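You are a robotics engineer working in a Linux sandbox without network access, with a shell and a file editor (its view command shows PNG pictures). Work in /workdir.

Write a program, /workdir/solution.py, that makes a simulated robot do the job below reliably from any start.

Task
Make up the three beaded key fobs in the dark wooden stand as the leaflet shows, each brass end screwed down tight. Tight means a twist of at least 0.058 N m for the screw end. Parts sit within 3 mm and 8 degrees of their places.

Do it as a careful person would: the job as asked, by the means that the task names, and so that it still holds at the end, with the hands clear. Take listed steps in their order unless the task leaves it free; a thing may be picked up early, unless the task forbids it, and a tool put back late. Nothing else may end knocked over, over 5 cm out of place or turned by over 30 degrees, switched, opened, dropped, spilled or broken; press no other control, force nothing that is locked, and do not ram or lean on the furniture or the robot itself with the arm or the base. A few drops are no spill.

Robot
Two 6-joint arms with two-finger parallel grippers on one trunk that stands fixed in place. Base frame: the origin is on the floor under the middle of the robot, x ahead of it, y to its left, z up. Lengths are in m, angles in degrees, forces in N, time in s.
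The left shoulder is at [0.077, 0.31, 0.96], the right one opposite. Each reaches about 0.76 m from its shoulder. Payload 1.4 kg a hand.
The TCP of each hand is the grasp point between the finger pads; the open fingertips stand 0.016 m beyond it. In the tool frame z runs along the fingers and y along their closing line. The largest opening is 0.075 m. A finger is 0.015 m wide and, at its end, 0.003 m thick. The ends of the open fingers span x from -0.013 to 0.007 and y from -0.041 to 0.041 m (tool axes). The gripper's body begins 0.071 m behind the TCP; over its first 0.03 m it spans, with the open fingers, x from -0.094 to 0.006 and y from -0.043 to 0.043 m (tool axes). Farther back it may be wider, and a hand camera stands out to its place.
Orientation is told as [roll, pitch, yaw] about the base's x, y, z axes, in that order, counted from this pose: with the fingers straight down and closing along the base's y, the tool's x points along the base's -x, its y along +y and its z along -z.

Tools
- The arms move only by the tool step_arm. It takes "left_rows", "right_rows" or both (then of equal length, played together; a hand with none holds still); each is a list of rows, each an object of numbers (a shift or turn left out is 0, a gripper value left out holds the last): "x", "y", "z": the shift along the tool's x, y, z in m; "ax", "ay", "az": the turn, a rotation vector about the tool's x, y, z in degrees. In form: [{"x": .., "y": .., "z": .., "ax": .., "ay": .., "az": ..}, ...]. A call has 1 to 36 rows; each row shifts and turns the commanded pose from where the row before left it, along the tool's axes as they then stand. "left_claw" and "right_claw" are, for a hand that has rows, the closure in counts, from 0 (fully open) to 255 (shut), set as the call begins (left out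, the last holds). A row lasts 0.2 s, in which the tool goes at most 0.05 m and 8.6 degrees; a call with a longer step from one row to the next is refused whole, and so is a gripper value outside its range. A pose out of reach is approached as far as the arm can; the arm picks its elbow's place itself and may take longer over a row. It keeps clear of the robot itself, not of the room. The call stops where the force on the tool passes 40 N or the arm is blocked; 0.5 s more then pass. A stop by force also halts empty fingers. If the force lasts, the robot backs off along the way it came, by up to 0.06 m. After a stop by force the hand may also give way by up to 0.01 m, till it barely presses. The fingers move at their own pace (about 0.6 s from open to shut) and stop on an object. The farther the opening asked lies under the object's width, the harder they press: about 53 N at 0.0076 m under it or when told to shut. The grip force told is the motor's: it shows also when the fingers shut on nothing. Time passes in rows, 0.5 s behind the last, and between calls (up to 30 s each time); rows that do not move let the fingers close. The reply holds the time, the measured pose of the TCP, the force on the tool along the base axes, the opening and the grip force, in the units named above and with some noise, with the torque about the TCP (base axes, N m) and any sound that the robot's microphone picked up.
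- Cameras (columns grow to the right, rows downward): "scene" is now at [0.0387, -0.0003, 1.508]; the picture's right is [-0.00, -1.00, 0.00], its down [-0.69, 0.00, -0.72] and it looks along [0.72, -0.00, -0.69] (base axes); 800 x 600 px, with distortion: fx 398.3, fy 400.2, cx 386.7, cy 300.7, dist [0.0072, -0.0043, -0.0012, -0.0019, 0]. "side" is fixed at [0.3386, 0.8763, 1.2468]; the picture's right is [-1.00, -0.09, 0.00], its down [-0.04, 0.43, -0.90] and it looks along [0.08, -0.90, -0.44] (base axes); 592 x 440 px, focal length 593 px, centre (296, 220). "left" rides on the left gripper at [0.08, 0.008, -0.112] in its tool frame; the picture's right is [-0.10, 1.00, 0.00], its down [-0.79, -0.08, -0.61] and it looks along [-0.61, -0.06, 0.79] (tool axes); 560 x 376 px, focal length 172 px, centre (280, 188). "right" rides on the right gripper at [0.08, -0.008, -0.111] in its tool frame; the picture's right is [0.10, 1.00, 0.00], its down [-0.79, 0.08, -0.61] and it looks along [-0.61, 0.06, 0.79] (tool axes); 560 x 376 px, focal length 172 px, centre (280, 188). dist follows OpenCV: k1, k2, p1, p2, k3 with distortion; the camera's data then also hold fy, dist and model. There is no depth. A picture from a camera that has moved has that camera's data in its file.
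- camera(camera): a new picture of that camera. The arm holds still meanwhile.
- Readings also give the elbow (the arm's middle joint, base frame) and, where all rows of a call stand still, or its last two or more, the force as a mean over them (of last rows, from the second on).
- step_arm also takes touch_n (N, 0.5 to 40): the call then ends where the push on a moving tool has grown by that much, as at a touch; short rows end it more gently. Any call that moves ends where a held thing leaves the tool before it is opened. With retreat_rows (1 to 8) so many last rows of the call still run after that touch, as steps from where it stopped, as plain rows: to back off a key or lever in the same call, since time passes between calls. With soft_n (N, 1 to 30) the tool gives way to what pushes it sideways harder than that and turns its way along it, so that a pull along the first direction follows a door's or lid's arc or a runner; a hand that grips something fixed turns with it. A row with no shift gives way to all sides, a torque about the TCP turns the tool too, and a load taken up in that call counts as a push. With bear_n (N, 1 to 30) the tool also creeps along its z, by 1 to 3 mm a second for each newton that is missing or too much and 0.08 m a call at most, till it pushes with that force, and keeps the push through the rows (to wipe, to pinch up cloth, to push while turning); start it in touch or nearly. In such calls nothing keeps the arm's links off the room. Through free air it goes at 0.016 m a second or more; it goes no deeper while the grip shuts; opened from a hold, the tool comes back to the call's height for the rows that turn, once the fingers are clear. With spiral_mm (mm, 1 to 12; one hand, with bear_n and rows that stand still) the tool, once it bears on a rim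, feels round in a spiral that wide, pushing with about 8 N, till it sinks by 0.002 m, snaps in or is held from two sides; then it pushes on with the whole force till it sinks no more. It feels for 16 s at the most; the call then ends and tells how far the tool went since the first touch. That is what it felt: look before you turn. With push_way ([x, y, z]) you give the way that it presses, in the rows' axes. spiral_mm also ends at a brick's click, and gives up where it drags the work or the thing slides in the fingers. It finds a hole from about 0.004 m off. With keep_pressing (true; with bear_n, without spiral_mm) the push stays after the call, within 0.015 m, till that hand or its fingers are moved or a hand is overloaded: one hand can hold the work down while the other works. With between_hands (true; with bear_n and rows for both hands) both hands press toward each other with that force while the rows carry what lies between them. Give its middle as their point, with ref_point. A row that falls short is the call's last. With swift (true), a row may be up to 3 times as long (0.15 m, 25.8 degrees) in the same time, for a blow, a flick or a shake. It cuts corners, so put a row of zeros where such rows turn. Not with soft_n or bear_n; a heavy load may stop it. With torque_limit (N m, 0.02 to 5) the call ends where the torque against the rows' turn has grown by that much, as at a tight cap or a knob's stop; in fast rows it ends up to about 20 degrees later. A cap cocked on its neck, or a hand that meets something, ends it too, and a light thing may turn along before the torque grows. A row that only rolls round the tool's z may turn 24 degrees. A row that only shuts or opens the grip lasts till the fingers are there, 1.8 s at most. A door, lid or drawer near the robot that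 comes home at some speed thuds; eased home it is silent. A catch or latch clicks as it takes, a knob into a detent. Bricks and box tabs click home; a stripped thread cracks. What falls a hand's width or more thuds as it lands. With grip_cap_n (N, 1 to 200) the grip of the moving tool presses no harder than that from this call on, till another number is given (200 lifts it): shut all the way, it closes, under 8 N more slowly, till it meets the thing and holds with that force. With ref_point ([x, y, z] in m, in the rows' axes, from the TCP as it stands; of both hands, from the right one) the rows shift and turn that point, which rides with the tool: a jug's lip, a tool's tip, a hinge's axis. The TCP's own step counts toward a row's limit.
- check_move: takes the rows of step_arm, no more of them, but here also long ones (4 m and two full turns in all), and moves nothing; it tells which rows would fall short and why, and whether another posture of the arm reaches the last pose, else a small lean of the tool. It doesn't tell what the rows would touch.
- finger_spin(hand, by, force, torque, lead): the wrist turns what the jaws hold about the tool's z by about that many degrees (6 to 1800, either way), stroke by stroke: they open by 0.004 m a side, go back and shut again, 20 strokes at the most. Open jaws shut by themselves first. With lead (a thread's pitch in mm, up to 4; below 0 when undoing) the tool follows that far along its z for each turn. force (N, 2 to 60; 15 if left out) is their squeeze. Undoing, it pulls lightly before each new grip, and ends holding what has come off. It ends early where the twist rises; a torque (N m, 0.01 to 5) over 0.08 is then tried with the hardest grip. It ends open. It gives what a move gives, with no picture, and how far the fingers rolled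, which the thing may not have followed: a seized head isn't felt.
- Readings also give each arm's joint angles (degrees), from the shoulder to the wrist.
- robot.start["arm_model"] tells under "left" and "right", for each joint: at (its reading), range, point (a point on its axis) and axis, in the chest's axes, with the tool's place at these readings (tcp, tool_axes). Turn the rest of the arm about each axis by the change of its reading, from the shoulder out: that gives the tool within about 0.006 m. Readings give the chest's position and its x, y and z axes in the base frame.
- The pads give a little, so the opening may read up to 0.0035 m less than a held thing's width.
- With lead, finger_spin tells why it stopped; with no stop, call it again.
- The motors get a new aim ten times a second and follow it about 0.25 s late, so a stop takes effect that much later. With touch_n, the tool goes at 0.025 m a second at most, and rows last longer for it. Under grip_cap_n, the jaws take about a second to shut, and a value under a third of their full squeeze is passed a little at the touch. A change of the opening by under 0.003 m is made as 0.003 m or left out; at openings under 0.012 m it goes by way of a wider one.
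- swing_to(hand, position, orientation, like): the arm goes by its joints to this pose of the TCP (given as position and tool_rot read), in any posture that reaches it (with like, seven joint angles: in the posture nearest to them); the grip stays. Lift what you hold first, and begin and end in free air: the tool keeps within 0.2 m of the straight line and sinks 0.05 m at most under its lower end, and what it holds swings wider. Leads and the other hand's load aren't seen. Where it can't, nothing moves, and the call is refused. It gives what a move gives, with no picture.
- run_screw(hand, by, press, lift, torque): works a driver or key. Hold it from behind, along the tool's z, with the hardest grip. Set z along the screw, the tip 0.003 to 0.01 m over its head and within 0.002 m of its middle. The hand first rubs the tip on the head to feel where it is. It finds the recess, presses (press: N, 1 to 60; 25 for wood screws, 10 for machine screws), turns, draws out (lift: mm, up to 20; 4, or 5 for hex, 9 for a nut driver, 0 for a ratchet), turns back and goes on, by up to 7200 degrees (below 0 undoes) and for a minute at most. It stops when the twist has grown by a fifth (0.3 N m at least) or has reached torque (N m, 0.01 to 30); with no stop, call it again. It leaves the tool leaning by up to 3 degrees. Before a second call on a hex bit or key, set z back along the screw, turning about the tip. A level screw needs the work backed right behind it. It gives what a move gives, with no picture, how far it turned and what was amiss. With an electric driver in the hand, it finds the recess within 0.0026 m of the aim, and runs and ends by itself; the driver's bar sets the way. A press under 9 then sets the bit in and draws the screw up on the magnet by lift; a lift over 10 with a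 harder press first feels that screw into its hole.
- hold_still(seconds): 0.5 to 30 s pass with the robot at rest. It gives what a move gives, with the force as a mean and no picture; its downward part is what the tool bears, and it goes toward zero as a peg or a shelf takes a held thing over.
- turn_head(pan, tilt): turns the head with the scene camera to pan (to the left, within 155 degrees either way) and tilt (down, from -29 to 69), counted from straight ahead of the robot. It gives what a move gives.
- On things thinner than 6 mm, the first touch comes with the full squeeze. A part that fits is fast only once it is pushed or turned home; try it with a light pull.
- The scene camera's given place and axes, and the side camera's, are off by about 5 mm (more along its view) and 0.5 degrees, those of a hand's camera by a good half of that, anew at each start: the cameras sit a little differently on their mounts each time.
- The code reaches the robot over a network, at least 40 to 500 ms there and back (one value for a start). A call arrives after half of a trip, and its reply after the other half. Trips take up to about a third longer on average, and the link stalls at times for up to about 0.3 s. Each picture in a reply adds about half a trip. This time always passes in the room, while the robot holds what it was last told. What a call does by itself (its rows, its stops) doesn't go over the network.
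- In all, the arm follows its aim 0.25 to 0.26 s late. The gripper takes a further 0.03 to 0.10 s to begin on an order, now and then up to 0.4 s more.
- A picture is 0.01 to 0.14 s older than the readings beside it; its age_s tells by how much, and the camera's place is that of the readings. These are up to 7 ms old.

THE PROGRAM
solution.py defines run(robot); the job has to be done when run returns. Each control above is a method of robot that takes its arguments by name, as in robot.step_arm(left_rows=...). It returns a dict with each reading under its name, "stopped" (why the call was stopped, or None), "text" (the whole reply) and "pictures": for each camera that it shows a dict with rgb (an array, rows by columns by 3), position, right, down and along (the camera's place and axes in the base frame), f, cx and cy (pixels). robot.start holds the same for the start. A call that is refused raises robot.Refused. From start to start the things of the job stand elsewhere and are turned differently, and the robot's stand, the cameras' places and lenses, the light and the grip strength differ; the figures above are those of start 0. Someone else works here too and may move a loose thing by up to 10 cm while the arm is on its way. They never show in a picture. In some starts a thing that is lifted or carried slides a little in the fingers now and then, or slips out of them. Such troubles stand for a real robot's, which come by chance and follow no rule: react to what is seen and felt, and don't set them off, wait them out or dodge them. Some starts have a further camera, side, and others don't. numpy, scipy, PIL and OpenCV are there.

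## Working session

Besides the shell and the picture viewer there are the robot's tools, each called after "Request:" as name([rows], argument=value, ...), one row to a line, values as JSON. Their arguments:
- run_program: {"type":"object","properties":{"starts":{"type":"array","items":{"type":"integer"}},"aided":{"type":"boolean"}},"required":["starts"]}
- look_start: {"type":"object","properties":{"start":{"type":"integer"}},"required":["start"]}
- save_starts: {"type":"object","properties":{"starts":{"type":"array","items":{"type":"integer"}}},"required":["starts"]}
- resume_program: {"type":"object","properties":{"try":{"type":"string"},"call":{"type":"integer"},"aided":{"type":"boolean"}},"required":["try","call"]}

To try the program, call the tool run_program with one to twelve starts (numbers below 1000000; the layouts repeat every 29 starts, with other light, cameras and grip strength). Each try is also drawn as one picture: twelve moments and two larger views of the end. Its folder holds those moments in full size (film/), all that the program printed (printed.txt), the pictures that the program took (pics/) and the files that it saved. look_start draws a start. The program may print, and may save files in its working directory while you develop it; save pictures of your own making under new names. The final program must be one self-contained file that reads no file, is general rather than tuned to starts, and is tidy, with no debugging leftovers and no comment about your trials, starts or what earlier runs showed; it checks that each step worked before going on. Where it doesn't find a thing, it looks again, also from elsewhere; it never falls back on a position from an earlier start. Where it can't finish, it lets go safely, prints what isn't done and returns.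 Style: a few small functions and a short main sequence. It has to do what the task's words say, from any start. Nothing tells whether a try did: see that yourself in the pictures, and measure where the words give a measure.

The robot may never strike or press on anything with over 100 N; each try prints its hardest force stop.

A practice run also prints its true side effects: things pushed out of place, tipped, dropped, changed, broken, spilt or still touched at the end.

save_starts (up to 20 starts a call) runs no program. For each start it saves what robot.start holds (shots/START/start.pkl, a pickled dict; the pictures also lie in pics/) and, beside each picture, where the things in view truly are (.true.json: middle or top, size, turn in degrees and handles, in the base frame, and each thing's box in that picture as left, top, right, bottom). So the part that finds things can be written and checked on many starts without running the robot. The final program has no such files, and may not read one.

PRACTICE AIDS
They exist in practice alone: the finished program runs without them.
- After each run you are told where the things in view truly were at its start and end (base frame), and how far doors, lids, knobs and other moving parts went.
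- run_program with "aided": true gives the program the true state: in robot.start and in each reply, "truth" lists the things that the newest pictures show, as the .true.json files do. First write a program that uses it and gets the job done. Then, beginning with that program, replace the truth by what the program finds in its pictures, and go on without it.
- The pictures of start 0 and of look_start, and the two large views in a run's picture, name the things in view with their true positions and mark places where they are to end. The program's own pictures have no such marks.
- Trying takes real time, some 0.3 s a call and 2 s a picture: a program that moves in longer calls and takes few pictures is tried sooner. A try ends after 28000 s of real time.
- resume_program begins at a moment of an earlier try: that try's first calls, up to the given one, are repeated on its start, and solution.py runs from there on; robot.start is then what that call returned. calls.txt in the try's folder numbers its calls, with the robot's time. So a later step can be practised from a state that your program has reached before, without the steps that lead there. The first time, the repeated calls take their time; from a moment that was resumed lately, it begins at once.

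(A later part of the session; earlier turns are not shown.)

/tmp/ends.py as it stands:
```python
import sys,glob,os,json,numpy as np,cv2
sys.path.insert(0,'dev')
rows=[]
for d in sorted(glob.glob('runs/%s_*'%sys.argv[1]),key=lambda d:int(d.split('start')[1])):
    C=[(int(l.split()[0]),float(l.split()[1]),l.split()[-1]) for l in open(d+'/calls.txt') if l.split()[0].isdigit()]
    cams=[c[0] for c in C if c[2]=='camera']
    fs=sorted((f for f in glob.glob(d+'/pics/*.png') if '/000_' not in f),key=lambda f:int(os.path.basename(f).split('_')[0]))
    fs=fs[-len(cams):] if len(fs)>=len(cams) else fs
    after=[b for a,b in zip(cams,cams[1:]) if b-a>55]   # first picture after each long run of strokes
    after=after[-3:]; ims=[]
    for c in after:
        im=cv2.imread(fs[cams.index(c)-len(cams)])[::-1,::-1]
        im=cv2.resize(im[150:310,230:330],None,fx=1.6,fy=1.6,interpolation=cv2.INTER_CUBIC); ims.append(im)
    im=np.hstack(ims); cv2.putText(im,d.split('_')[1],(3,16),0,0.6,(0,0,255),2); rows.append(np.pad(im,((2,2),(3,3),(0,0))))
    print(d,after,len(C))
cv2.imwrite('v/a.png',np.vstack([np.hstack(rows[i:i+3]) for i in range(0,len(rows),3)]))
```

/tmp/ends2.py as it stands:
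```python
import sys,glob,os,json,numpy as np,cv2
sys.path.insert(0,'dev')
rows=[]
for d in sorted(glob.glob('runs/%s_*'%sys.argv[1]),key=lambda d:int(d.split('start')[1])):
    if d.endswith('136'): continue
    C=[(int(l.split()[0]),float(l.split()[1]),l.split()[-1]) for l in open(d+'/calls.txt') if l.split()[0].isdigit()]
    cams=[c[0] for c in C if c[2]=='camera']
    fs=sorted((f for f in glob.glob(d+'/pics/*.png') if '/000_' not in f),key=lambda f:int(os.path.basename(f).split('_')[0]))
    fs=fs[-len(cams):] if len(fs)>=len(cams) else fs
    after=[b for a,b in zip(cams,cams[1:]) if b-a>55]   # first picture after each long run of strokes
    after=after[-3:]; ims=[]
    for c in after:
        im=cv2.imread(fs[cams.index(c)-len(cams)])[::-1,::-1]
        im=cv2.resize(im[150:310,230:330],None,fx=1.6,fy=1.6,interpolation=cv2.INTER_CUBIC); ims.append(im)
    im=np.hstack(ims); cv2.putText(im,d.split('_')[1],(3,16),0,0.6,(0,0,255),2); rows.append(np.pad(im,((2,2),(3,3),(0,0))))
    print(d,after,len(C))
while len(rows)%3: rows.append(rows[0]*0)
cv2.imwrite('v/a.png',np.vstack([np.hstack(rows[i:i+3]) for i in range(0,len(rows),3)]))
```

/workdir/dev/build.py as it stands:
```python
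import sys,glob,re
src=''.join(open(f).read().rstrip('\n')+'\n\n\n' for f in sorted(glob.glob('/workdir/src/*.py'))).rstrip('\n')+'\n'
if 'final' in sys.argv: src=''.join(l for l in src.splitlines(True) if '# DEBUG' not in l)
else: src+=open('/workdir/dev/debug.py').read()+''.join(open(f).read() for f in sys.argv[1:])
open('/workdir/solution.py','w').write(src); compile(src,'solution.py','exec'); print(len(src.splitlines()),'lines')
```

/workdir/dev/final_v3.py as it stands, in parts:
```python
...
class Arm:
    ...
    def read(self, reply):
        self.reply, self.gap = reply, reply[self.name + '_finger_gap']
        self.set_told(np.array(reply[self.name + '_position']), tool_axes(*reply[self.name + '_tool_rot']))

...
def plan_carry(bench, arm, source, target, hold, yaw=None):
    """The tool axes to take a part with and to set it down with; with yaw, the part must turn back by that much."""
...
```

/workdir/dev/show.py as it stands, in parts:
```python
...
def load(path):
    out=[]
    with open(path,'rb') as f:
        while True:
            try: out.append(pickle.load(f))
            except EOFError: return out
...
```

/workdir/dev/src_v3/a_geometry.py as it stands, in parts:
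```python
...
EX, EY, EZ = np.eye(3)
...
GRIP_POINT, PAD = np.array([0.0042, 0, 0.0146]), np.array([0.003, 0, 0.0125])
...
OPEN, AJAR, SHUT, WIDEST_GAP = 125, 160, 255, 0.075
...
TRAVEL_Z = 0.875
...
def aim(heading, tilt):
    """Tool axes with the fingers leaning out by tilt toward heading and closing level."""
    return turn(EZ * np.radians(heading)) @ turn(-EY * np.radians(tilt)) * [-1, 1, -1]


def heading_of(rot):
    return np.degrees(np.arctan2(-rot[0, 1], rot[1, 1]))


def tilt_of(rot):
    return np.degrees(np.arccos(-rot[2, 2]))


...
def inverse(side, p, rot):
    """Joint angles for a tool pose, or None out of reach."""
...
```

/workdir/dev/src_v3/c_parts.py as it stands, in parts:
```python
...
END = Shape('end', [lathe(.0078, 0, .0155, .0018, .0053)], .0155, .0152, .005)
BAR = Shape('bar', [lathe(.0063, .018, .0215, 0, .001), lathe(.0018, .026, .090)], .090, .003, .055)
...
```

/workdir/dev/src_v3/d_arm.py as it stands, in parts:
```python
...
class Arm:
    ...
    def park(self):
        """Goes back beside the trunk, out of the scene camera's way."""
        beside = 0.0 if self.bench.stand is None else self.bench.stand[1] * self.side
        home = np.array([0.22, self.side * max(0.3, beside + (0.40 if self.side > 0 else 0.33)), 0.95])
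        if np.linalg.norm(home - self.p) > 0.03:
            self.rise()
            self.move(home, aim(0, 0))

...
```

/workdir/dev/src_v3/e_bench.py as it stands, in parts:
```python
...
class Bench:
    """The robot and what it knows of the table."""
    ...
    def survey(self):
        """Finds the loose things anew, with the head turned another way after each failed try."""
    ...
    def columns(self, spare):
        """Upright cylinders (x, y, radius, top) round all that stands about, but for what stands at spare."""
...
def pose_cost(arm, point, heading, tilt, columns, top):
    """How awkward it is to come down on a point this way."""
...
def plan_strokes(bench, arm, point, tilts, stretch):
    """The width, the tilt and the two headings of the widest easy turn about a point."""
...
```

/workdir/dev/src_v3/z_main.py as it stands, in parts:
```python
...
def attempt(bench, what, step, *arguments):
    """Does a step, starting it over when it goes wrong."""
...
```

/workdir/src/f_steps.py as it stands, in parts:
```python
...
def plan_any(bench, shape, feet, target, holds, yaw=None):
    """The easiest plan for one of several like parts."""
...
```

```bash
cd /workdir; ls -l --time-style=full-iso runs/047_start14{0,5}/printed.txt runs/047_start151/printed.txt runs/047_start140/pics/000_scene.png | cut -c30-; python3 - <<'E'
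import glob,os
fs=sorted((os.path.basename(f) for f in glob.glob('runs/047_start145/pics/*.png')),key=lambda f:int(f.split('_')[0]))
print(len(fs)); print(' '.join(f[:-4] for f in fs if int(f.split('_')[0])>960))
E
awk '$1>1085 && $1<1260 {printf "%s:%s:%s ", $1,$2,substr($4,1,4)}' runs/047_start145/calls.txt
```

```text
95 1970-01-01 00:00:00.000000000 +0000 runs/047_start140/pics/000_scene.png
 0 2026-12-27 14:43:18.516211859 +0000 runs/047_start140/printed.txt
35 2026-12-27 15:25:40.904294572 +0000 runs/047_start145/printed.txt
46 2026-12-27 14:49:31.572203073 +0000 runs/047_start151/printed.txt
383
1019_left 1022_scene 1025_right 1026_right 1028_right 1029_right 1037_right 1038_right 1039_right 1040_right 1044_right 1045_right 1047_right 1048_right 1049_right 1050_right 1058_scene 1061_right 1062_right 1064_right 1070_scene 1073_right 1075_right 1076_right 1084_right 1085_right 1086_right 1087_right 1091_right 1092_right 1094_right 1095_right 1100_right 1101_right 1103_right 1117_scene 1120_left 1122_left 1123_left 1129_scene 1132_left 1134_left 1135_left 1142_left 1146_left 1148_left 1149_left 1153_left 1155_left 1156_left 1174_left 1175_left 1182_right 1184_right 1185_right 1289_right 1292_scene 1295_right 1297_right 1303_scene 1306_left 1308_left 1314_scene 1317_right 1319_right 1320_right 1333_scene 1336_right 1337_right 1339_right 1340_right 1352_scene 1355_left 1357_left 1358_left 1364_scene 1367_left 1369_left 1370_left 1383_scene 1386_right 1388_right 1389_right 1395_scene 1398_right 1399_right 1401_right 1407_scene 1410_left 1411_left 1413_left 1414_left
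1086:1403.1:step 1087:1406.0:step 1088:1407.0:step 1089:1407.1:came 1090:1408.5:step 1091:1408.6:came 1092:1408.7:came 1093:1410.1:step 1094:1413.0:step 1095:1413.8:step 1096:1414.0:came 1097:1415.2:step 1098:1415.3:came 1099:1415.5:came 1100:1416.5:step 1101:1417.6:step 1102:1418.4:step 1103:1419.2:step 1104:1420.2:step 1105:1421.0:step 1106:1421.8:step 1107:1422.6:step 1108:1423.5:step 1109:1424.4:step 1110:1425.2:step 1111:1428.3:step 1112:1429.2:step 1113:1430.1:step 1114:1430.9:step 1115:1431.8:step 1116:1432.6:step 1117:1432.7:came 1118:1432.8:came 1119:1434.4:step 1120:1435.8:step 1121:1437.4:step 1122:1442.2:step 1123:1446.3:step 1124:1448.5:step 1125:1448.6:came 1126:1452.0:step 1127:1452.1:came 1128:1452.3:came 1129:1454.3:step 1130:1455.6:step 1131:1463.0:step 1132:1467.2:step 1133:1468.0:step 1134:1475.1:step 1135:1478.9:step 1136:1479.7:step 1137:1486.6:step 1138:1490.5:step 1139:1497.9:step 1140:1501.9:step 1141:1502.8:step 1142:1503.6:step 1143:1504.5:step 1144:1505.4:step 1145:1506.2:step 1146:1511.6:step 1147:1515.5:step 1148:1516.3:step 1149:1523.0:step 1150:1526.6:step 1151:1527.5:step 1152:1534.1:step 1153:1538.0:step 1154:1538.8:step 1155:1545.5:step 1156:1549.4:step 1157:1556.5:step 1158:1560.3:step 1159:1561.1:step 1160:1562.0:step 1161:1569.0:step 1162:1572.8:step 1163:1573.7:step 1164:1574.5:step 1165:1581.1:step 1166:1585.0:step 1167:1585.9:step 1168:1593.3:step 1169:1597.4:step 1170:1598.2:step 1171:1605.2:step 1172:1609.1:step 1173:1609.9:step 1174:1617.3:step 1175:1621.2:step 1176:1622.0:step 1177:1629.5:step 1178:1633.1:step 1179:1633.9:step 1180:1641.0:step 1181:1644.9:step 1182:1645.8:step 1183:1652.8:step 1184:1656.6:step 1185:1657.5:step 1186:1664.6:step 1187:1668.5:step 1188:1669.3:step 1189:1676.2:step 1190:1680.0:step 1191:1680.8:step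 1192:1681.6:step 1193:1688.8:step 1194:1692.8:step 1195:1693.7:step 1196:1700.7:step 1197:1704.8:step 1198:1705.8:step 1199:1712.0:step 1200:1715.9:step 1201:1716.7:step 1202:1723.4:step 1203:1727.2:step 1204:1728.0:step 1205:1735.5:step 1206:1739.4:step 1207:1740.2:step 1208:1741.0:step 1209:1748.1:step 1210:1752.1:step 1211:1752.9:step 1212:1758.7:step 1213:1761.7:step 1214:1762.6:step 1215:1763.4:step 1216:1766.5:step 1217:1768.7:step 1218:1769.5:step 1219:1772.7:step 1220:1774.9:step 1221:1775.8:step 1222:1779.7:step 1223:1781.9:step 1224:1782.7:step 1225:1785.9:step 1226:1787.3:step 1227:1788.8:step 1228:1788.9:came 1229:1793.1:step 1230:1794.2:turn 1231:1794.3:came 1232:1798.4:step 1233:1799.4:step 1234:1799.5:came 1235:1800.9:step 1236:1801.0:came 1237:1802.7:step 1238:1804.7:step 1239:1808.1:step 1240:1809.3:step 1241:1810.4:turn 1242:1810.5:came 1243:1815.2:step 1244:1816.3:step 1245:1816.4:came 1246:1818.0:step 1247:1818.1:came 1248:1819.5:step 1249:1821.1:step 1250:1823.2:step 1251:1827.4:step 1252:1828.7:turn 1253:1828.8:came 1254:1832.8:step 1255:1834.0:step 1256:1834.1:came 1257:1835.7:step 1258:1835.9:came 1259:1836.0:came 
```

```bash
cd /workdir && export OMP_NUM_THREADS=1; python3 - <<'E'
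import cv2,numpy as np
d='runs/047_start145/pics/'
L='1022_scene 1026_right 1028_right 1029_right 1037_right 1039_right 1044_right 1047_right 1049_right 1050_right 1058_scene 1062_right 1064_right 1070_scene 1075_right 1076_right 1084_right 1086_right 1091_right 1094_right 1100_right 1101_right 1103_right 1117_scene'.split()
ims=[]
for n in L:
    im=cv2.imread(d+n+'.png')
    if 'scene' in n: im=cv2.resize(im[130:270,300:460],(240,210),interpolation=cv2.INTER_CUBIC)
    else: im=cv2.resize(np.ascontiguousarray(im[::-1,::-1])[140:315,180:380],(240,210),interpolation=cv2.INTER_CUBIC)
    cv2.putText(im,n,(3,14),0,0.5,(0,0,255),2); ims.append(im)
cv2.imwrite('v/b.png',np.vstack([np.hstack(ims[i:i+6]) for i in range(0,len(ims),6)]))
E
awk '$1>940 && $1<=1100 {printf "%s:%s:%s ", $1,$2,substr($4,1,4)}' runs/047_start145/calls.txt
```

```text
941:1197.7:step 942:1203.7:step 943:1207.5:step 944:1208.3:step 945:1216.1:step 946:1220.4:step 947:1221.2:step 948:1226.4:step 949:1228.5:step 950:1229.3:step 951:1230.2:step 952:1233.5:step 953:1235.5:step 954:1236.4:step 955:1240.2:step 956:1242.4:step 957:1243.2:step 958:1244.0:step 959:1247.9:step 960:1249.3:step 961:1250.8:step 962:1250.9:came 963:1255.1:step 964:1256.2:turn 965:1256.4:came 966:1260.3:step 967:1261.3:step 968:1261.4:came 969:1261.6:came 970:1263.0:step 971:1263.1:came 972:1263.3:came 973:1264.9:step 974:1265.7:step 975:1266.5:step 976:1267.4:step 977:1268.2:step 978:1269.0:step 979:1272.4:step 980:1272.6:came 981:1272.8:came 982:1272.9:came 983:1273.1:came 984:1275.9:step 985:1279.0:step 986:1280.0:step 987:1280.1:came 988:1280.2:came 989:1281.2:step 990:1281.3:came 991:1281.5:came 992:1281.6:came 993:1281.9:came 994:1283.9:step 995:1285.7:step 996:1287.1:step 997:1288.3:step 998:1293.2:step 999:1294.4:step 1000:1295.5:turn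 1001:1295.7:came 1002:1299.8:step 1003:1300.8:step 1004:1300.9:came 1005:1301.1:came 1006:1302.7:step 1007:1302.8:came 1008:1304.6:step 1009:1306.6:step 1010:1309.8:step 1011:1311.1:step 1012:1312.3:turn 1013:1312.4:came 1014:1316.7:step 1015:1317.7:step 1016:1317.8:came 1017:1319.2:step 1018:1319.3:came 1019:1319.5:came 1020:1321.1:step 1021:1321.9:step 1022:1322.7:step 1023:1323.5:step 1024:1324.4:step 1025:1325.2:step 1026:1328.8:step 1027:1329.1:came 1028:1329.2:came 1029:1329.4:came 1030:1329.6:came 1031:1332.4:step 1032:1335.4:step 1033:1336.4:step 1034:1336.5:came 1035:1336.7:came 1036:1337.9:step 1037:1338.0:came 1038:1338.3:came 1039:1340.1:step 1040:1341.8:step 1041:1345.1:step 1042:1346.9:step 1043:1347.0:came 1044:1347.2:came 1045:1348.4:step 1046:1348.5:came 1047:1349.7:step 1048:1350.5:step 1049:1351.3:step 1050:1352.2:step 1051:1353.0:step 1052:1353.8:step 1053:1354.7:step 1054:1356.1:step 1055:1357.3:step 1056:1360.0:step 1057:1363.6:step 1058:1364.8:step 1059:1366.3:turn 1060:1366.4:came 1061:1371.2:step 1062:1372.4:step 1063:1372.5:came 1064:1374.1:step 1065:1374.2:came 1066:1374.4:came 1067:1375.8:step 1068:1377.2:step 1069:1379.2:step 1070:1383.5:step 1071:1384.7:turn 1072:1384.8:came 1073:1389.1:step 1074:1390.1:step 1075:1390.2:came 1076:1391.6:step 1077:1391.7:came 1078:1391.9:came 1079:1393.5:step 1080:1394.3:step 1081:1395.1:step 1082:1395.9:step 1083:1396.8:step 1084:1400.2:step 1085:1400.3:came 1086:1403.1:step 1087:1406.0:step 1088:1407.0:step 1089:1407.1:came 1090:1408.5:step 1091:1408.6:came 1092:1408.7:came 1093:1410.1:step 1094:1413.0:step 1095:1413.8:step 1096:1414.0:came 1097:1415.2:step 1098:1415.3:came 1099:1415.5:came 1100:1416.5:step 
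```

View /workdir/v/b.png

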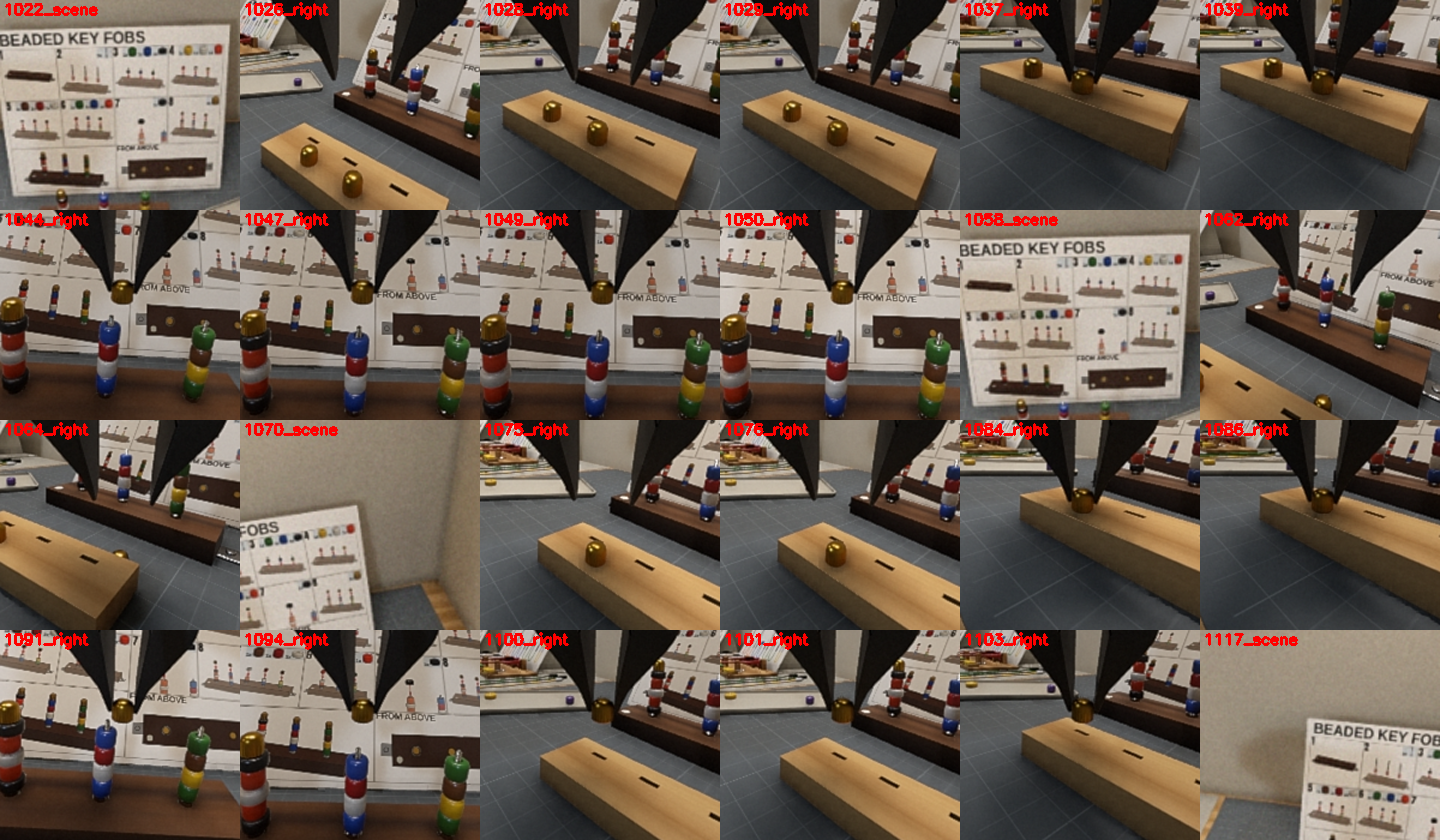

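```bash
cd /workdir; ls -l --time-style=full-iso runs/047_start*/film.png | awk '{print $7,$9}' | cut -c1-8,19- | tr '\n' ' '; cat > dev/x_force.py <<'E'

def _run(robot):
    b = Bench(robot)
    attempt(b, 'finding the stand', Bench.settle_in)
    b.survey()
    fob = 1
    tip = b.tip(fob)
    sockets = b.sockets; b.sockets = []; b.stacks = [[BAR]] * 3
    plan = plan_any(b, END, b.ends, tip, [END.hold])
    arm, tilt = plan.arm, tilt_of(plan.second)
    width, _, first, last = plan_strokes(b, arm, tip + END.hold * EZ, [tilt], stretch=2)
    first, last = (first + last) / 2 + np.array([0.5, -0.5]) * min(width, 80)
    print(arm.name, 'tilt %.0f' % tilt, first, last, 'tip', tip.round(3))
    b.sockets = sockets
    print('room', [pose_cost(arm, tip + (0.012 + END.hold) * EZ, h, tilt, b.columns(tip), 0.88) for h in (first, (first + last) / 2, last)])
    held = GRIP_POINT - aim(0, tilt)[2] * END.hold
    def tell(what):
        r = arm.reply
        print(what, 'F', r[arm.name + '_force'], 'q', r[arm.name + '_joint angles'], 'elbow', np.round(r[arm.name + '_elbow'], 2), (r['stopped'] or '')[:30])
    def go(what, f, *a, **k):
        try: f(*a, **k)
        except Trouble as t: pass
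        tell(what)
    go('over', arm.travel, held, tip, aim(last, tilt), claw=AJAR)
    go('down', arm.bring, held, tip + 0.012 * EZ, aim(last, tilt), step=0.012)
    go('rise', arm.rise, held)
    go('swing', arm.travel, held, tip, aim(first, tilt))
    go('again', arm.travel, held, tip, aim(first, tilt))
    go('again', arm.travel, held, tip, aim(first, tilt))
    for h in np.linspace(first, last, 7)[1:]:
        go('back %.0f' % h, arm.bring, held, np.r_[tip[:2], TRAVEL_Z], aim(h, tilt))
    for h in np.linspace(last, first, 7)[1:]:
        go('forth %.0f' % h, arm.bring, held, np.r_[tip[:2], TRAVEL_Z], aim(h, tilt))
    for arm in b.arms: arm.park()
E
python3 dev/build.py dev/x_force.py; grep -n "_run\|^def run" dev/debug.py | head
```

```text
00:00:00 runs/047_start140/film.png 00:00:00 runs/047_start141/film.png 00:00:00 runs/047_start142/film.png 00:00:00 runs/047_start143/film.png 00:00:00 runs/047_start144/film.png 00:00:00 runs/047_start145/film.png 00:00:00 runs/047_start146/film.png 00:00:00 runs/047_start147/film.png 00:00:00 runs/047_start148/film.png 00:00:00 runs/047_start149/film.png 00:00:00 runs/047_start150/film.png 00:00:00 runs/047_start151/film.png 1441 lines
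59:_run = run
60:def run(robot):
61:    try: _run(Counted(robot))
```

Request:
run_program(starts=[145], aided=true)

```text
start 145: the program ran to its end; ended at 88 s after 71 calls; force stops 0; side effects: none; picture: runs/048_start145/film.png
truly, at the start (base frame, m): bead bar middle [0.472, 0.06, 0.789], turned -85.0 degrees; bead bar middle [0.476, 0.01, 0.789], turned -85.0 degrees; bead bar middle [0.481, -0.04, 0.789], turned -85.0 degrees; black disc bead middle [0.557, 0.319, 0.749], turned 65.0 degrees; orange barrel bead middle [0.449, -0.261, 0.751], turned 111.0 degrees; white disc bead middle [0.514, -0.284, 0.749], turned 111.0 degrees; orange barrel bead middle [0.469, -0.307, 0.751], turned 111.0 degrees; black disc bead middle [0.513, 0.336, 0.749], turned 65.0 degrees; blue barrel bead middle [0.494, -0.246, 0.751], turned 111.0 degrees; white barrel bead middle [0.535, 0.273, 0.751], turned 65.0 degrees; red barrel bead middle [0.493, 0.294, 0.751], turned 65.0 degrees; blue barrel bead middle [0.586, -0.203, 0.751], turned 111.0 degrees; green barrel bead middle [0.445, 0.312, 0.751], turned 65.0 degrees; yellow barrel bead middle [0.601, -0.253, 0.751], turned 111.0 degrees; brown barrel bead middle [0.605, 0.3, 0.751], turned 65.0 degrees; green barrel bead middle [0.537, -0.224, 0.751], turned 111.0 degrees
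truly, at the end (base frame, m): bead bar middle [0.472, 0.06, 0.789], turned -85.0 degrees; bead bar middle [0.476, 0.01, 0.789], turned -85.0 degrees; bead bar middle [0.481, -0.04, 0.789], turned -85.0 degrees; black disc bead middle [0.557, 0.319, 0.749], turned 65.0 degrees; orange barrel bead middle [0.449, -0.261, 0.751], turned 111.0 degrees; white disc bead middle [0.514, -0.284, 0.749], turned 111.0 degrees; orange barrel bead middle [0.469, -0.307, 0.751], turned 111.0 degrees; black disc bead middle [0.513, 0.336, 0.749], turned 65.0 degrees; blue barrel bead middle [0.494, -0.246, 0.751], turned 111.0 degrees; white barrel bead middle [0.535, 0.273, 0.751], turned 65.0 degrees; red barrel bead middle [0.493, 0.294, 0.751], turned 65.0 degrees; blue barrel bead middle [0.586, -0.203, 0.751], turned 111.0 degrees; green barrel bead middle [0.445, 0.312, 0.751], turned 65.0 degrees; yellow barrel bead middle [0.601, -0.253, 0.751], turned 111.0 degrees; brown barrel bead middle [0.605, 0.3, 0.751], turned 65.0 degrees; green barrel bead middle [0.537, -0.224, 0.751], turned 111.0 degrees
left tilt 40 6.0 -60.0 tip [0.6  0.01 0.84]
room [np.float64(inf), np.float64(0.27239297426543685), np.float64(6.441673752687232)]
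over F [7.7, -3.6, 0.6] q [23.5, 63.0, 0.0, 32.8, 49.8, 67.6, -27.6] elbow [0.29 0.2  1.08] 
down F [11.4, -5.5, -0.1] q [23.5, 61.7, 0.0, 41.6, 42.7, 66.7, -27.6] elbow [0.29 0.2  1.08] 
rise F [-6.8, 3.5, -1.1] q [23.6, 62.6, 0.0, 32.5, 50.6, 66.7, -27.6] elbow [0.29 0.2  1.08] 
swing F [-9.4, 7.0, -1.5] q [32.7, 64.9, 0.0, 29.5, 52.2, 113.0, 33.5] elbow [0.28 0.16 1.07] 
again F [-4.5, 3.0, -0.9] q [32.6, 64.9, 0.0, 29.0, 52.6, 113.0, 33.5] elbow [0.28 0.16 1.07] 
again F [6.1, -4.2, 0.8] q [32.5, 65.5, 0.0, 28.6, 52.9, 112.9, 33.9] elbow [0.28 0.16 1.07] 
back -5 F [5.6, -3.6, 0.3] q [31.2, 58.2, 0.0, 43.3, 41.8, 106.3, 23.0] elbow [0.27 0.17 1.1 ] 
back -16 F [-8.7, 3.9, -1.9] q [29.7, 55.1, 0.0, 49.4, 36.4, 98.3, 12.7] elbow [0.27 0.18 1.11] 
back -27 F [7.0, -4.2, 0.5] q [28.0, 53.8, 0.0, 51.8, 34.1, 90.0, 3.0] elbow [0.27 0.19 1.12] 
back -38 F [-3.9, 3.2, -0.7] q [26.7, 53.9, 0.0, 50.8, 35.3, 82.7, -6.8] elbow [0.27 0.2  1.12] 
back -49 F [-6.4, 2.6, -0.5] q [24.7, 57.0, 0.0, 44.8, 40.4, 73.8, -16.9] elbow [0.28 0.2  1.1 ] 
back -60 F [-8.6, 1.8, -1.7] q [23.5, 62.7, 0.0, 33.6, 49.6, 67.0, -27.7] elbow [0.29 0.2  1.08] 
forth -49 F [-7.3, 2.6, -1.7] q [24.7, 57.7, 0.0, 45.5, 39.8, 73.9, -16.9] elbow [0.28 0.2  1.1 ] 
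forth -38 F [3.8, -1.0, 0.7] q [26.8, 54.5, 0.0, 50.1, 35.7, 82.3, -7.0] elbow [0.27 0.19 1.11] 
forth -27 F [5.2, -2.1, 0.3] q [28.1, 53.4, 0.0, 52.5, 33.8, 90.2, 3.2] elbow [0.27 0.19 1.12] 
forth -16 F [4.1, -2.5, 0.2] q [29.9, 54.3, 0.0, 49.1, 36.3, 98.1, 12.6] elbow [0.26 0.18 1.11] 
forth -5 F [4.6, -1.8, 0.7] q [31.3, 58.7, 0.0, 42.2, 42.5, 105.9, 23.1] elbow [0.27 0.17 1.1 ] 
forth 6 F [-9.7, 6.0, -1.8] q [32.8, 64.0, 0.0, 31.5, 51.1, 113.3, 33.7] elbow [0.28 0.16 1.08]
```

```bash
cd /workdir && cp dev/final_v3.py solution.py; OMP_NUM_THREADS=1 python3 /tmp/ends.py 047
```

```text
runs/047_start140 [887, 1058, 1208] 1212
runs/047_start141 [970, 1133, 1286] 1289
runs/047_start142 [1008, 1170, 1315] 1319
runs/047_start143 [917, 1081, 1223] 1227
runs/047_start144 [1035, 1189, 1335] 1340
runs/047_start145 [962, 1228] 1359
runs/047_start146 [1027, 1180, 1345] 1348
runs/047_start147 [1013, 1168, 1327] 1332
runs/047_start148 [974, 1136, 1307] 1311
runs/047_start149 [975, 1133, 1298] 1302
runs/047_start150 [973, 1126, 1285] 1289
runs/047_start151 [974, 1135, 1293] 1296Traceback (most recent call last):
  File "/tmp/ends.py", line 16, in <module>
    cv2.imwrite('v/a.png',np.vstack([np.hstack(rows[i:i+3]) for i in range(0,len(rows),3)]))
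                          ~~~~~~~~~^^^^^^^^^^^^^^^^^^^^^^^^^^^^^^^^^^^^^^^^^^^^^^^^^^^^^^^^
    return _nx.concatenate(arrs, 0, dtype=dtype, casting=casting)
           ~~~~~~~~~~~~~~~^^^^^^^^^^^^^^^^^^^^^^^^^^^^^^^^^^^^^^^
ValueError: all the input array dimensions except for the concatenation axis must match exactly, but along dimension 1, the array at index 0 has size 1458 and the array at index 1 has size 1298
```

```bash
cd /workdir && python3 - <<'E'
p='dev/x_force.py'; s=open(p).read()
s=s.replace("plan = plan_any(b, END, b.ends, tip, [END.hold])","plan = plan_carry(b, b.arms[0], sorted(b.ends, key=lambda e: e[1])[1], tip, END.hold)")
open(p,'w').write(s)
E
python3 dev/build.py dev/x_force.py; cat > /tmp/q.py <<'E'
import json,numpy as np,importlib.util,sys
spec=importlib.util.spec_from_file_location('s','/workdir/dev/final_v3.py'); s=importlib.util.module_from_spec(spec); spec.loader.exec_module(s)
d='/workdir/runs/047_start145/pics/'
print(json.load(open(d+'1050_right.json')))
E
python3 /tmp/q.py; cat /tmp/ends2.py | tail -8
```

```text
1441 lines
{'position': [0.4644, 0.0351, 0.921], 'right': [0.0609, 0.9978, 0.0256], 'down': [0.1171, -0.0327, 0.9926], 'along': [0.9913, -0.0574, -0.1188], 'f': 172.5, 'cx': 280.0, 'cy': 188.0, 'age_s': 0.031}
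    after=after[-3:]; ims=[]
    for c in after:
        im=cv2.imread(fs[cams.index(c)-len(cams)])[::-1,::-1]
        im=cv2.resize(im[150:310,230:330],None,fx=1.6,fy=1.6,interpolation=cv2.INTER_CUBIC); ims.append(im)
    im=np.hstack(ims); cv2.putText(im,d.split('_')[1],(3,16),0,0.6,(0,0,255),2); rows.append(np.pad(im,((2,2),(3,3),(0,0))))
    print(d,after,len(C))
while len(rows)%3: rows.append(rows[0]*0)
cv2.imwrite('v/a.png',np.vstack([np.hstack(rows[i:i+3]) for i in range(0,len(rows),3)]))
```

Request:
run_program(starts=[145], aided=true)

```text
start 145: the program ran to its end; ended at 87 s after 76 calls; force stops 0; side effects: none; picture: runs/049_start145/film.png
truly, at the start (base frame, m): bead bar middle [0.472, 0.06, 0.789], turned -85.0 degrees; bead bar middle [0.476, 0.01, 0.789], turned -85.0 degrees; bead bar middle [0.481, -0.04, 0.789], turned -85.0 degrees; black disc bead middle [0.557, 0.319, 0.749], turned 65.0 degrees; orange barrel bead middle [0.449, -0.261, 0.751], turned 111.0 degrees; white disc bead middle [0.514, -0.284, 0.749], turned 111.0 degrees; orange barrel bead middle [0.469, -0.307, 0.751], turned 111.0 degrees; black disc bead middle [0.513, 0.336, 0.749], turned 65.0 degrees; blue barrel bead middle [0.494, -0.246, 0.751], turned 111.0 degrees; white barrel bead middle [0.535, 0.273, 0.751], turned 65.0 degrees; red barrel bead middle [0.493, 0.294, 0.751], turned 65.0 degrees; blue barrel bead middle [0.586, -0.203, 0.751], turned 111.0 degrees; green barrel bead middle [0.445, 0.312, 0.751], turned 65.0 degrees; yellow barrel bead middle [0.601, -0.253, 0.751], turned 111.0 degrees; brown barrel bead middle [0.605, 0.3, 0.751], turned 65.0 degrees; green barrel bead middle [0.537, -0.224, 0.751], turned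 111.0 degrees
truly, at the end (base frame, m): bead bar middle [0.472, 0.06, 0.789], turned -85.0 degrees; bead bar middle [0.476, 0.01, 0.789], turned -85.0 degrees; bead bar middle [0.481, -0.04, 0.789], turned -85.0 degrees; black disc bead middle [0.557, 0.319, 0.749], turned 65.0 degrees; orange barrel bead middle [0.449, -0.261, 0.751], turned 111.0 degrees; white disc bead middle [0.514, -0.284, 0.749], turned 111.0 degrees; orange barrel bead middle [0.469, -0.307, 0.751], turned 111.0 degrees; black disc bead middle [0.513, 0.336, 0.749], turned 65.0 degrees; blue barrel bead middle [0.494, -0.246, 0.751], turned 111.0 degrees; white barrel bead middle [0.535, 0.273, 0.751], turned 65.0 degrees; red barrel bead middle [0.493, 0.294, 0.751], turned 65.0 degrees; blue barrel bead middle [0.586, -0.203, 0.751], turned 111.0 degrees; green barrel bead middle [0.445, 0.312, 0.751], turned 65.0 degrees; yellow barrel bead middle [0.601, -0.253, 0.751], turned 111.0 degrees; brown barrel bead middle [0.605, 0.3, 0.751], turned 65.0 degrees; green barrel bead middle [0.537, -0.224, 0.751], turned 111.0 degrees
right tilt 40 66.0 -6.0 tip [0.6  0.01 0.84]
room [np.float64(5.690212847756132), np.float64(0.19754588688707692), np.float64(6.827616746254992)]
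over F [-8.3, -6.2, -1.2] q [35.8, 60.6, 0.0, 35.8, 44.9, 115.5, 36.1] elbow [ 0.26 -0.15  1.09] 
down F [-8.8, -6.6, -0.8] q [36.3, 62.3, 0.0, 41.3, 41.6, 115.4, 36.5] elbow [ 0.26 -0.15  1.08] 
rise F [-6.8, -5.3, -2.4] q [36.2, 63.8, 0.0, 26.8, 52.5, 115.4, 36.4] elbow [ 0.27 -0.15  1.08] 
swing F [-9.0, -3.3, -0.8] q [26.2, 60.4, 0.0, 37.4, 44.2, 65.7, -31.0] elbow [ 0.28 -0.19  1.09] 
again F [-2.7, -0.9, 0.1] q [26.0, 61.1, 0.0, 37.2, 44.7, 65.7, -31.0] elbow [ 0.29 -0.19  1.09] 
again F [9.5, 5.4, 1.2] q [26.1, 61.4, 0.0, 36.4, 45.1, 65.5, -31.3] elbow [ 0.29 -0.19  1.09] 
back 54 F [-7.7, -3.7, -1.0] q [27.5, 54.4, 0.0, 48.9, 34.0, 73.2, -19.1] elbow [ 0.27 -0.19  1.11] 
back 42 F [7.7, 4.1, 0.5] q [29.5, 52.4, 0.0, 54.3, 29.4, 82.1, -8.2] elbow [ 0.26 -0.19  1.12] 
back 30 F [2.6, 2.2, 0.5] q [31.1, 51.0, 0.0, 56.2, 27.0, 90.6, 2.6] elbow [ 0.25 -0.18  1.13] 
back 18 F [-1.2, -2.1, -0.1] q [33.1, 51.5, 0.0, 53.9, 29.5, 99.6, 13.3] elbow [ 0.25 -0.18  1.12] 
back 6 F [5.5, 4.4, 1.2] q [34.6, 55.3, 0.0, 47.3, 35.5, 107.6, 24.3] elbow [ 0.26 -0.17  1.11] 
back -6 F [-8.4, -7.1, -2.4] q [36.3, 62.0, 0.0, 33.7, 46.9, 115.9, 36.8] elbow [ 0.26 -0.15  1.08] 
forth 6 F [7.8, 5.5, 2.6] q [34.6, 56.5, 0.0, 45.9, 36.8, 107.8, 24.5] elbow [ 0.26 -0.16  1.11] 
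forth 18 F [9.0, 6.4, 0.5] q [32.9, 52.5, 0.0, 53.9, 29.6, 99.6, 13.3] elbow [ 0.25 -0.18  1.12] 
forth 30 F [-7.7, -4.2, -1.4] q [31.0, 51.0, 0.0, 56.5, 27.1, 90.3, 2.4] elbow [ 0.25 -0.18  1.13] 
forth 42 F [-1.4, -0.3, -0.9] q [29.4, 51.3, 0.0, 54.4, 28.9, 82.0, -8.0] elbow [ 0.26 -0.19  1.12] 
forth 54 F [-9.1, -4.0, -1.8] q [27.5, 55.3, 0.0, 47.6, 34.9, 73.2, -19.2] elbow [ 0.27 -0.19  1.11] 
forth 66 F [-8.2, -3.7, -2.5] q [26.1, 59.1, 0.0, 41.2, 42.1, 65.6, -31.0] elbow [ 0.28 -0.19  1.1 ]
```

```bash
cd /workdir && cp dev/final_v3.py solution.py; sed -i 's/im=np.hstack(ims); /im=np.hstack(ims+[ims[0]*0]*(3-len(ims))); /' /tmp/ends.py; OMP_NUM_THREADS=1 python3 /tmp/ends.py 047 | tail -1
```

```text
runs/047_start151 [974, 1135, 1293] 1296
```

View /workdir/v/a.png

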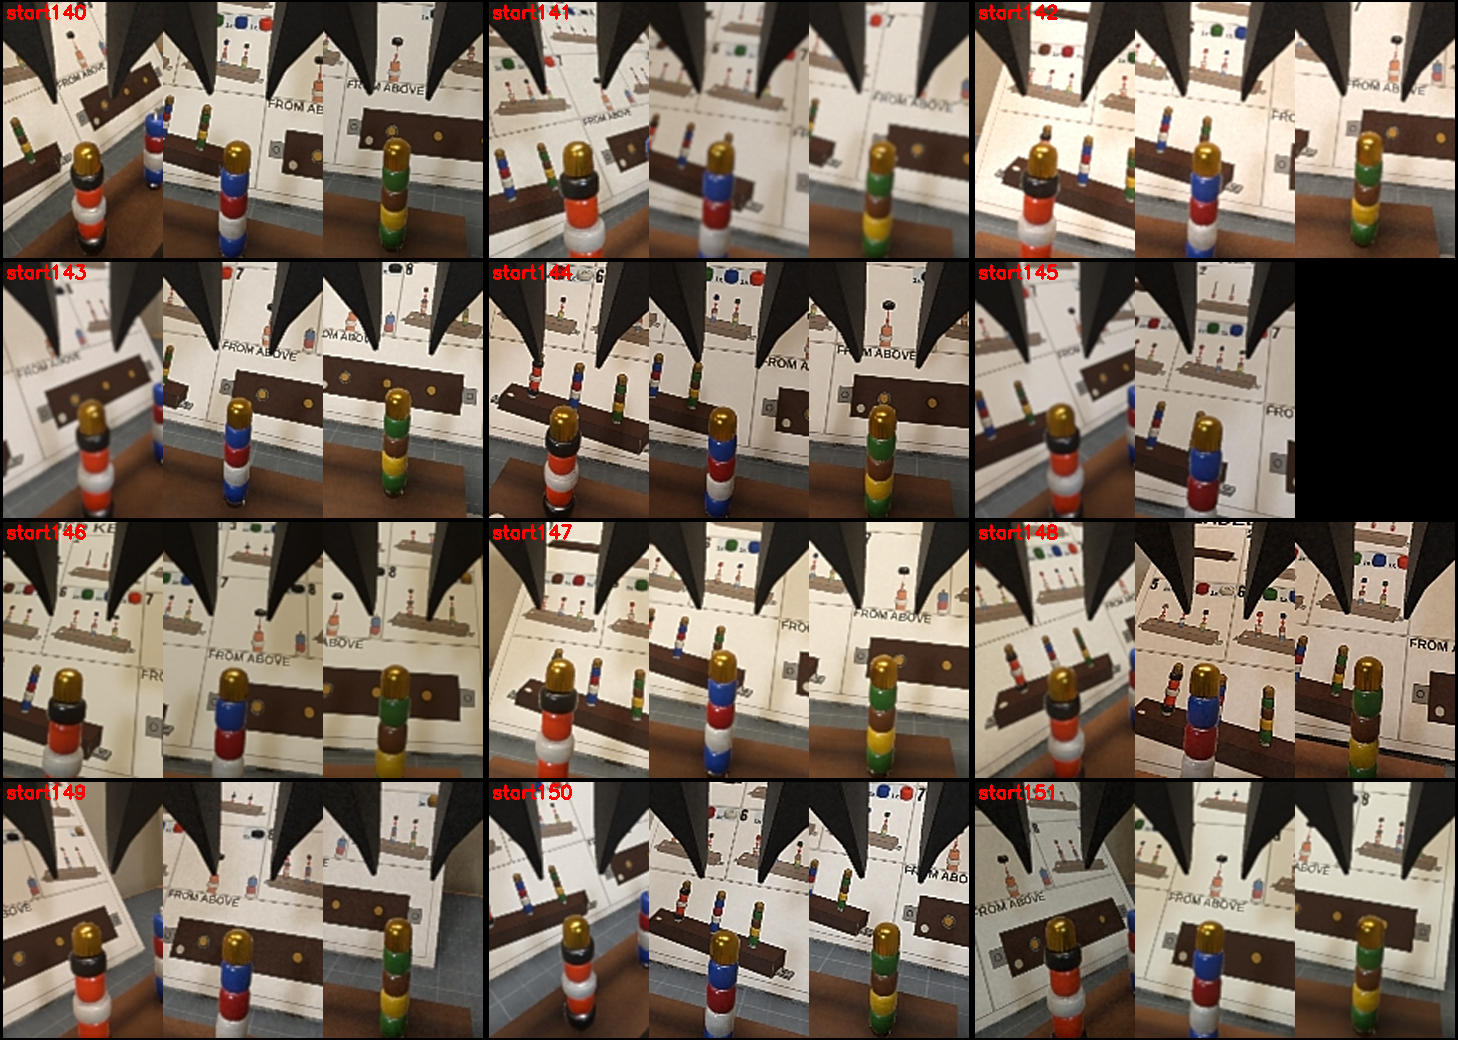

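```bash
cd /workdir && export OMP_NUM_THREADS=1; cat > /tmp/q.py <<'E'
import json,glob,os,numpy as np,importlib.util,sys,pickle
spec=importlib.util.spec_from_file_location('s','/workdir/dev/final_v3.py'); s=importlib.util.module_from_spec(spec); spec.loader.exec_module(s)
def cam(f):
    j=json.load(open(f)); return np.array(j['position']),np.array([j['right'],j['down'],j['along']]).T
MOUNT={}
for name,sg in (('left',1),('right',-1)):
    r=np.array([[-0.10*sg,1,0],[-0.79,-0.08*sg,-0.61],[-0.61,-0.06*sg,0.79]]).T
    u,_,vt=np.linalg.svd(r); MOUNT[name]=(np.array([0.08,0.008*sg,-0.1115]),u@vt)
def pose(f):
    name='left' if 'left' in os.path.basename(f) else 'right'
    at,R=cam(f); rot=R@MOUNT[name][1].T; return name,at-rot@MOUNT[name][0],rot
def elbow(name,p,rot):
    q=s.inverse(1 if name=='left' else -1,p,rot); return None if q is None else round(float(np.degrees(q[2])),1)
if __name__=='__main__':
    d='/workdir/runs/047_start145/pics/'
    for n in ('1044','1045','1047','1050','1091','1092','1094','1095'):
        name,p,rot=pose(d+n+'_right.json')
        print(n,p.round(4),round(s.heading_of(rot)),round(s.tilt_of(rot)),[elbow(name,p+dz*s.EZ,rot) for dz in (0,.011,.02,.027,.032)])
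    for d in sorted(glob.glob('/workdir/runs/047_*')):
        v=[]
        for f in glob.glob(d+'/pics/*_[lr]*.json'):
            if 'true' in f: continue
            name,p,rot=pose(f); e=elbow(name,p,rot)
            if e is not None: v.append((e,os.path.basename(f)[:-5]))
        print(d[-8:],sorted(v)[:6])
E
python3 /tmp/q.py; grep -n "^END\|^BAR\|^BARREL\|^DISC" -A2 src/c_parts.py | head -30; sed -n 60,115p src/a_geometry.py
```

```text
1044 [0.5895 0.0212 0.8937] -7 43 [32.7, 27.6, 20.7, None, None]
1045 [0.5895 0.0212 0.8936] -7 43 [32.7, 27.6, 20.7, None, None]
1047 [0.5989 0.0272 0.8971] -8 45 [30.9, 25.1, None, None, None]
1050 [0.6001 0.0274 0.9002] -7 46 [30.2, 24.0, None, None, None]
1091 [0.5877 0.0187 0.8831] -8 42 [31.5, 26.3, 18.4, None, None]
1092 [0.5878 0.0188 0.8833] -8 42 [31.5, 26.3, 18.4, None, None]
1094 [0.6012 0.0297 0.8999] -8 46 [27.5, 18.8, None, None, None]
1095 [0.6012 0.0297 0.8997] -8 46 [27.5, 18.6, None, None, None]
start140 [(41.6, '965_right'), (41.6, '966_right'), (44.9, '968_right'), (44.9, '969_right'), (46.5, '994_right'), (47.6, '973_right')]
start141 [(32.6, '891_left'), (32.7, '890_left'), (33.7, '898_left'), (34.4, '1059_right'), (34.5, '1060_right'), (35.5, '1051_right')]
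start142 [(34.5, '924_right'), (34.5, '925_right'), (34.7, '916_right'), (34.9, '917_right'), (37.9, '927_right'), (38.0, '928_right')]
start143 [(32.1, '822_left'), (32.1, '823_left'), (36.1, '604_left'), (36.1, '605_left'), (36.8, '601_left'), (36.8, '602_left')]
start144 [(43.5, '931_right'), (43.5, '932_right'), (43.6, '933_right'), (46.3, '935_right'), (46.3, '936_right'), (47.9, '958_right')]
start145 [(27.5, '1094_right'), (27.5, '1095_right'), (30.1, '1048_right'), (30.2, '1049_right'), (30.2, '1050_right'), (30.9, '1047_right')]
start146 [(32.4, '1113_right'), (32.4, '1114_right'), (33.0, '1262_right'), (34.1, '1106_right'), (34.7, '933_right'), (34.8, '934_right')]
start147 [(33.2, '934_right'), (33.3, '933_right'), (33.9, '1089_right'), (33.9, '1090_right'), (37.3, '926_right'), (37.6, '1120_right')]
start148 [(30.4, '714_right'), (30.5, '713_right'), (30.5, '715_right'), (31.8, '1051_left'), (31.8, '1052_left'), (33.5, '1059_left')]
start149 [(33.8, '868_left'), (33.9, '867_left'), (35.2, '859_left'), (35.3, '860_left'), (36.1, '1050_right'), (36.1, '1051_right')]
start150 [(31.0, '1059_left'), (31.2, '1058_left'), (38.9, '1061_left'), (39.0, '1062_left'), (43.8, '1050_left'), (43.8, '1051_left')]
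start151 [(33.8, '889_left'), (34.1, '886_left'), (34.1, '887_left'), (34.5, '1064_right'), (34.5, '1065_right'), (35.1, '878_left')]
17:BARREL = Shape('barrel', [lathe(.0081, 0, .0155, .0032, .0032), lathe(.0027, .0152, .0152)], .015, .0156, .0035)
18:DISC = Shape('disc', [lathe(.0102, 0, .0105, .003, .003), lathe(.0027, .0102, .0102)], .010, .0196, .0025)
19:END = Shape('end', [lathe(.0078, 0, .0155, .0018, .0053)], .0155, .0152, .005)
20:BAR = Shape('bar', [lathe(.0063, .018, .0215, 0, .001), lathe(.0018, .026, .090)], .090, .003, .055)
21:BAR_HEAD = [np.vstack([BAR.pieces[0], lathe(.007, 0, .018, .006) * [0.2, 1, 1]]), lathe(.0018, .026, .046)]
22-
23-# Logarithms of red and of blue over green, and of brightness, all against the mat.

def tool_axes(roll, pitch, yaw):
    return Rotation.from_euler('xyz', [roll, pitch, yaw], degrees=True).as_matrix() * [-1, 1, -1]


def aim(heading, tilt):
    """Tool axes with the fingers leaning out by tilt toward heading and closing level."""
    return turn(EZ * np.radians(heading)) @ turn(-EY * np.radians(tilt)) * [-1, 1, -1]


def heading_of(rot):
    return np.degrees(np.arctan2(-rot[0, 1], rot[1, 1]))


def tilt_of(rot):
    return np.degrees(np.arccos(-rot[2, 2]))


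def ahead_of(rot):
    return np.cross(rot[:, 1], EZ)


def shoulder(side):
    return np.array([0.06, 0.3 * side, 0.96])


def forward(side, q):
    """TCP, tool axes, and a point on and the axis of each joint."""
    points = np.array([[0, 0, 0], [.02, 0, 0], [.02, 0, .264], [-.04, 0, .509], [-.04, 0, .583], [-.04, 0, .583]])
    axes = np.array([-side * EZ, EY, EY, EY, -side * EX, EY])
    rot, shift = np.eye(3), shoulder(side)
    for j in range(6):
        step = turn(axes[j] * q[j])
        point, points[j], axes[j] = points[j].copy(), rot @ points[j] + shift, rot @ axes[j]
        shift, rot = shift + rot @ (point - step @ point), rot @ step
    return rot @ [0.004, -side * 0.1663, 0.583] + shift, rot @ np.array([EX, side * EZ, -side * EY]).T, points, axes


def inverse(side, p, rot):
    """Joint angles for a tool pose, or None out of reach."""
    wrist = p - 0.1663 * rot[:, 2] - 0.044 * rot[:, 0] - shoulder(side)
    azimuth = np.arctan2(wrist[1], wrist[0])
    m = turn(-EZ * azimuth) @ rot @ np.array([EX, side * EZ, -side * EY])
    pitch = np.arctan2(-side * m[0, 1], -side * m[2, 1]) % (2 * np.pi)
    x, z = np.hypot(*wrist[:2]) - 0.02 - 0.074 * np.sin(pitch), wrist[2] - 0.074 * np.cos(pitch)
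    upper, lower, crank = 0.264, np.hypot(0.06, 0.245), np.arctan2(0.06, 0.245)
    cosine = (x * x + z * z - upper ** 2 - lower ** 2) / (2 * upper * lower)
    if abs(cosine) > 1:
        return None
    bend = np.arccos(cosine)
    lift = np.arctan2(x, z) - np.arctan2(lower * np.sin(bend), upper + lower * np.cos(bend))
    q = np.array([-side * azimuth, lift, bend + crank, pitch - lift - bend - crank,
                  np.arccos(np.clip(m[1, 1], -1, 1)), np.arctan2(-side * m[1, 0], side * m[1, 2])])
    return q if np.all((q > JOINT_RANGE[:, 0]) & (q < JOINT_RANGE[:, 1])) else None
```

Request:
save_starts(starts=[145])

```text
shots/145: start.pkl, pics/000_scene.true.json, pics/000_right.true.json, pics/000_left.true.json, pics/000_side.true.json
```

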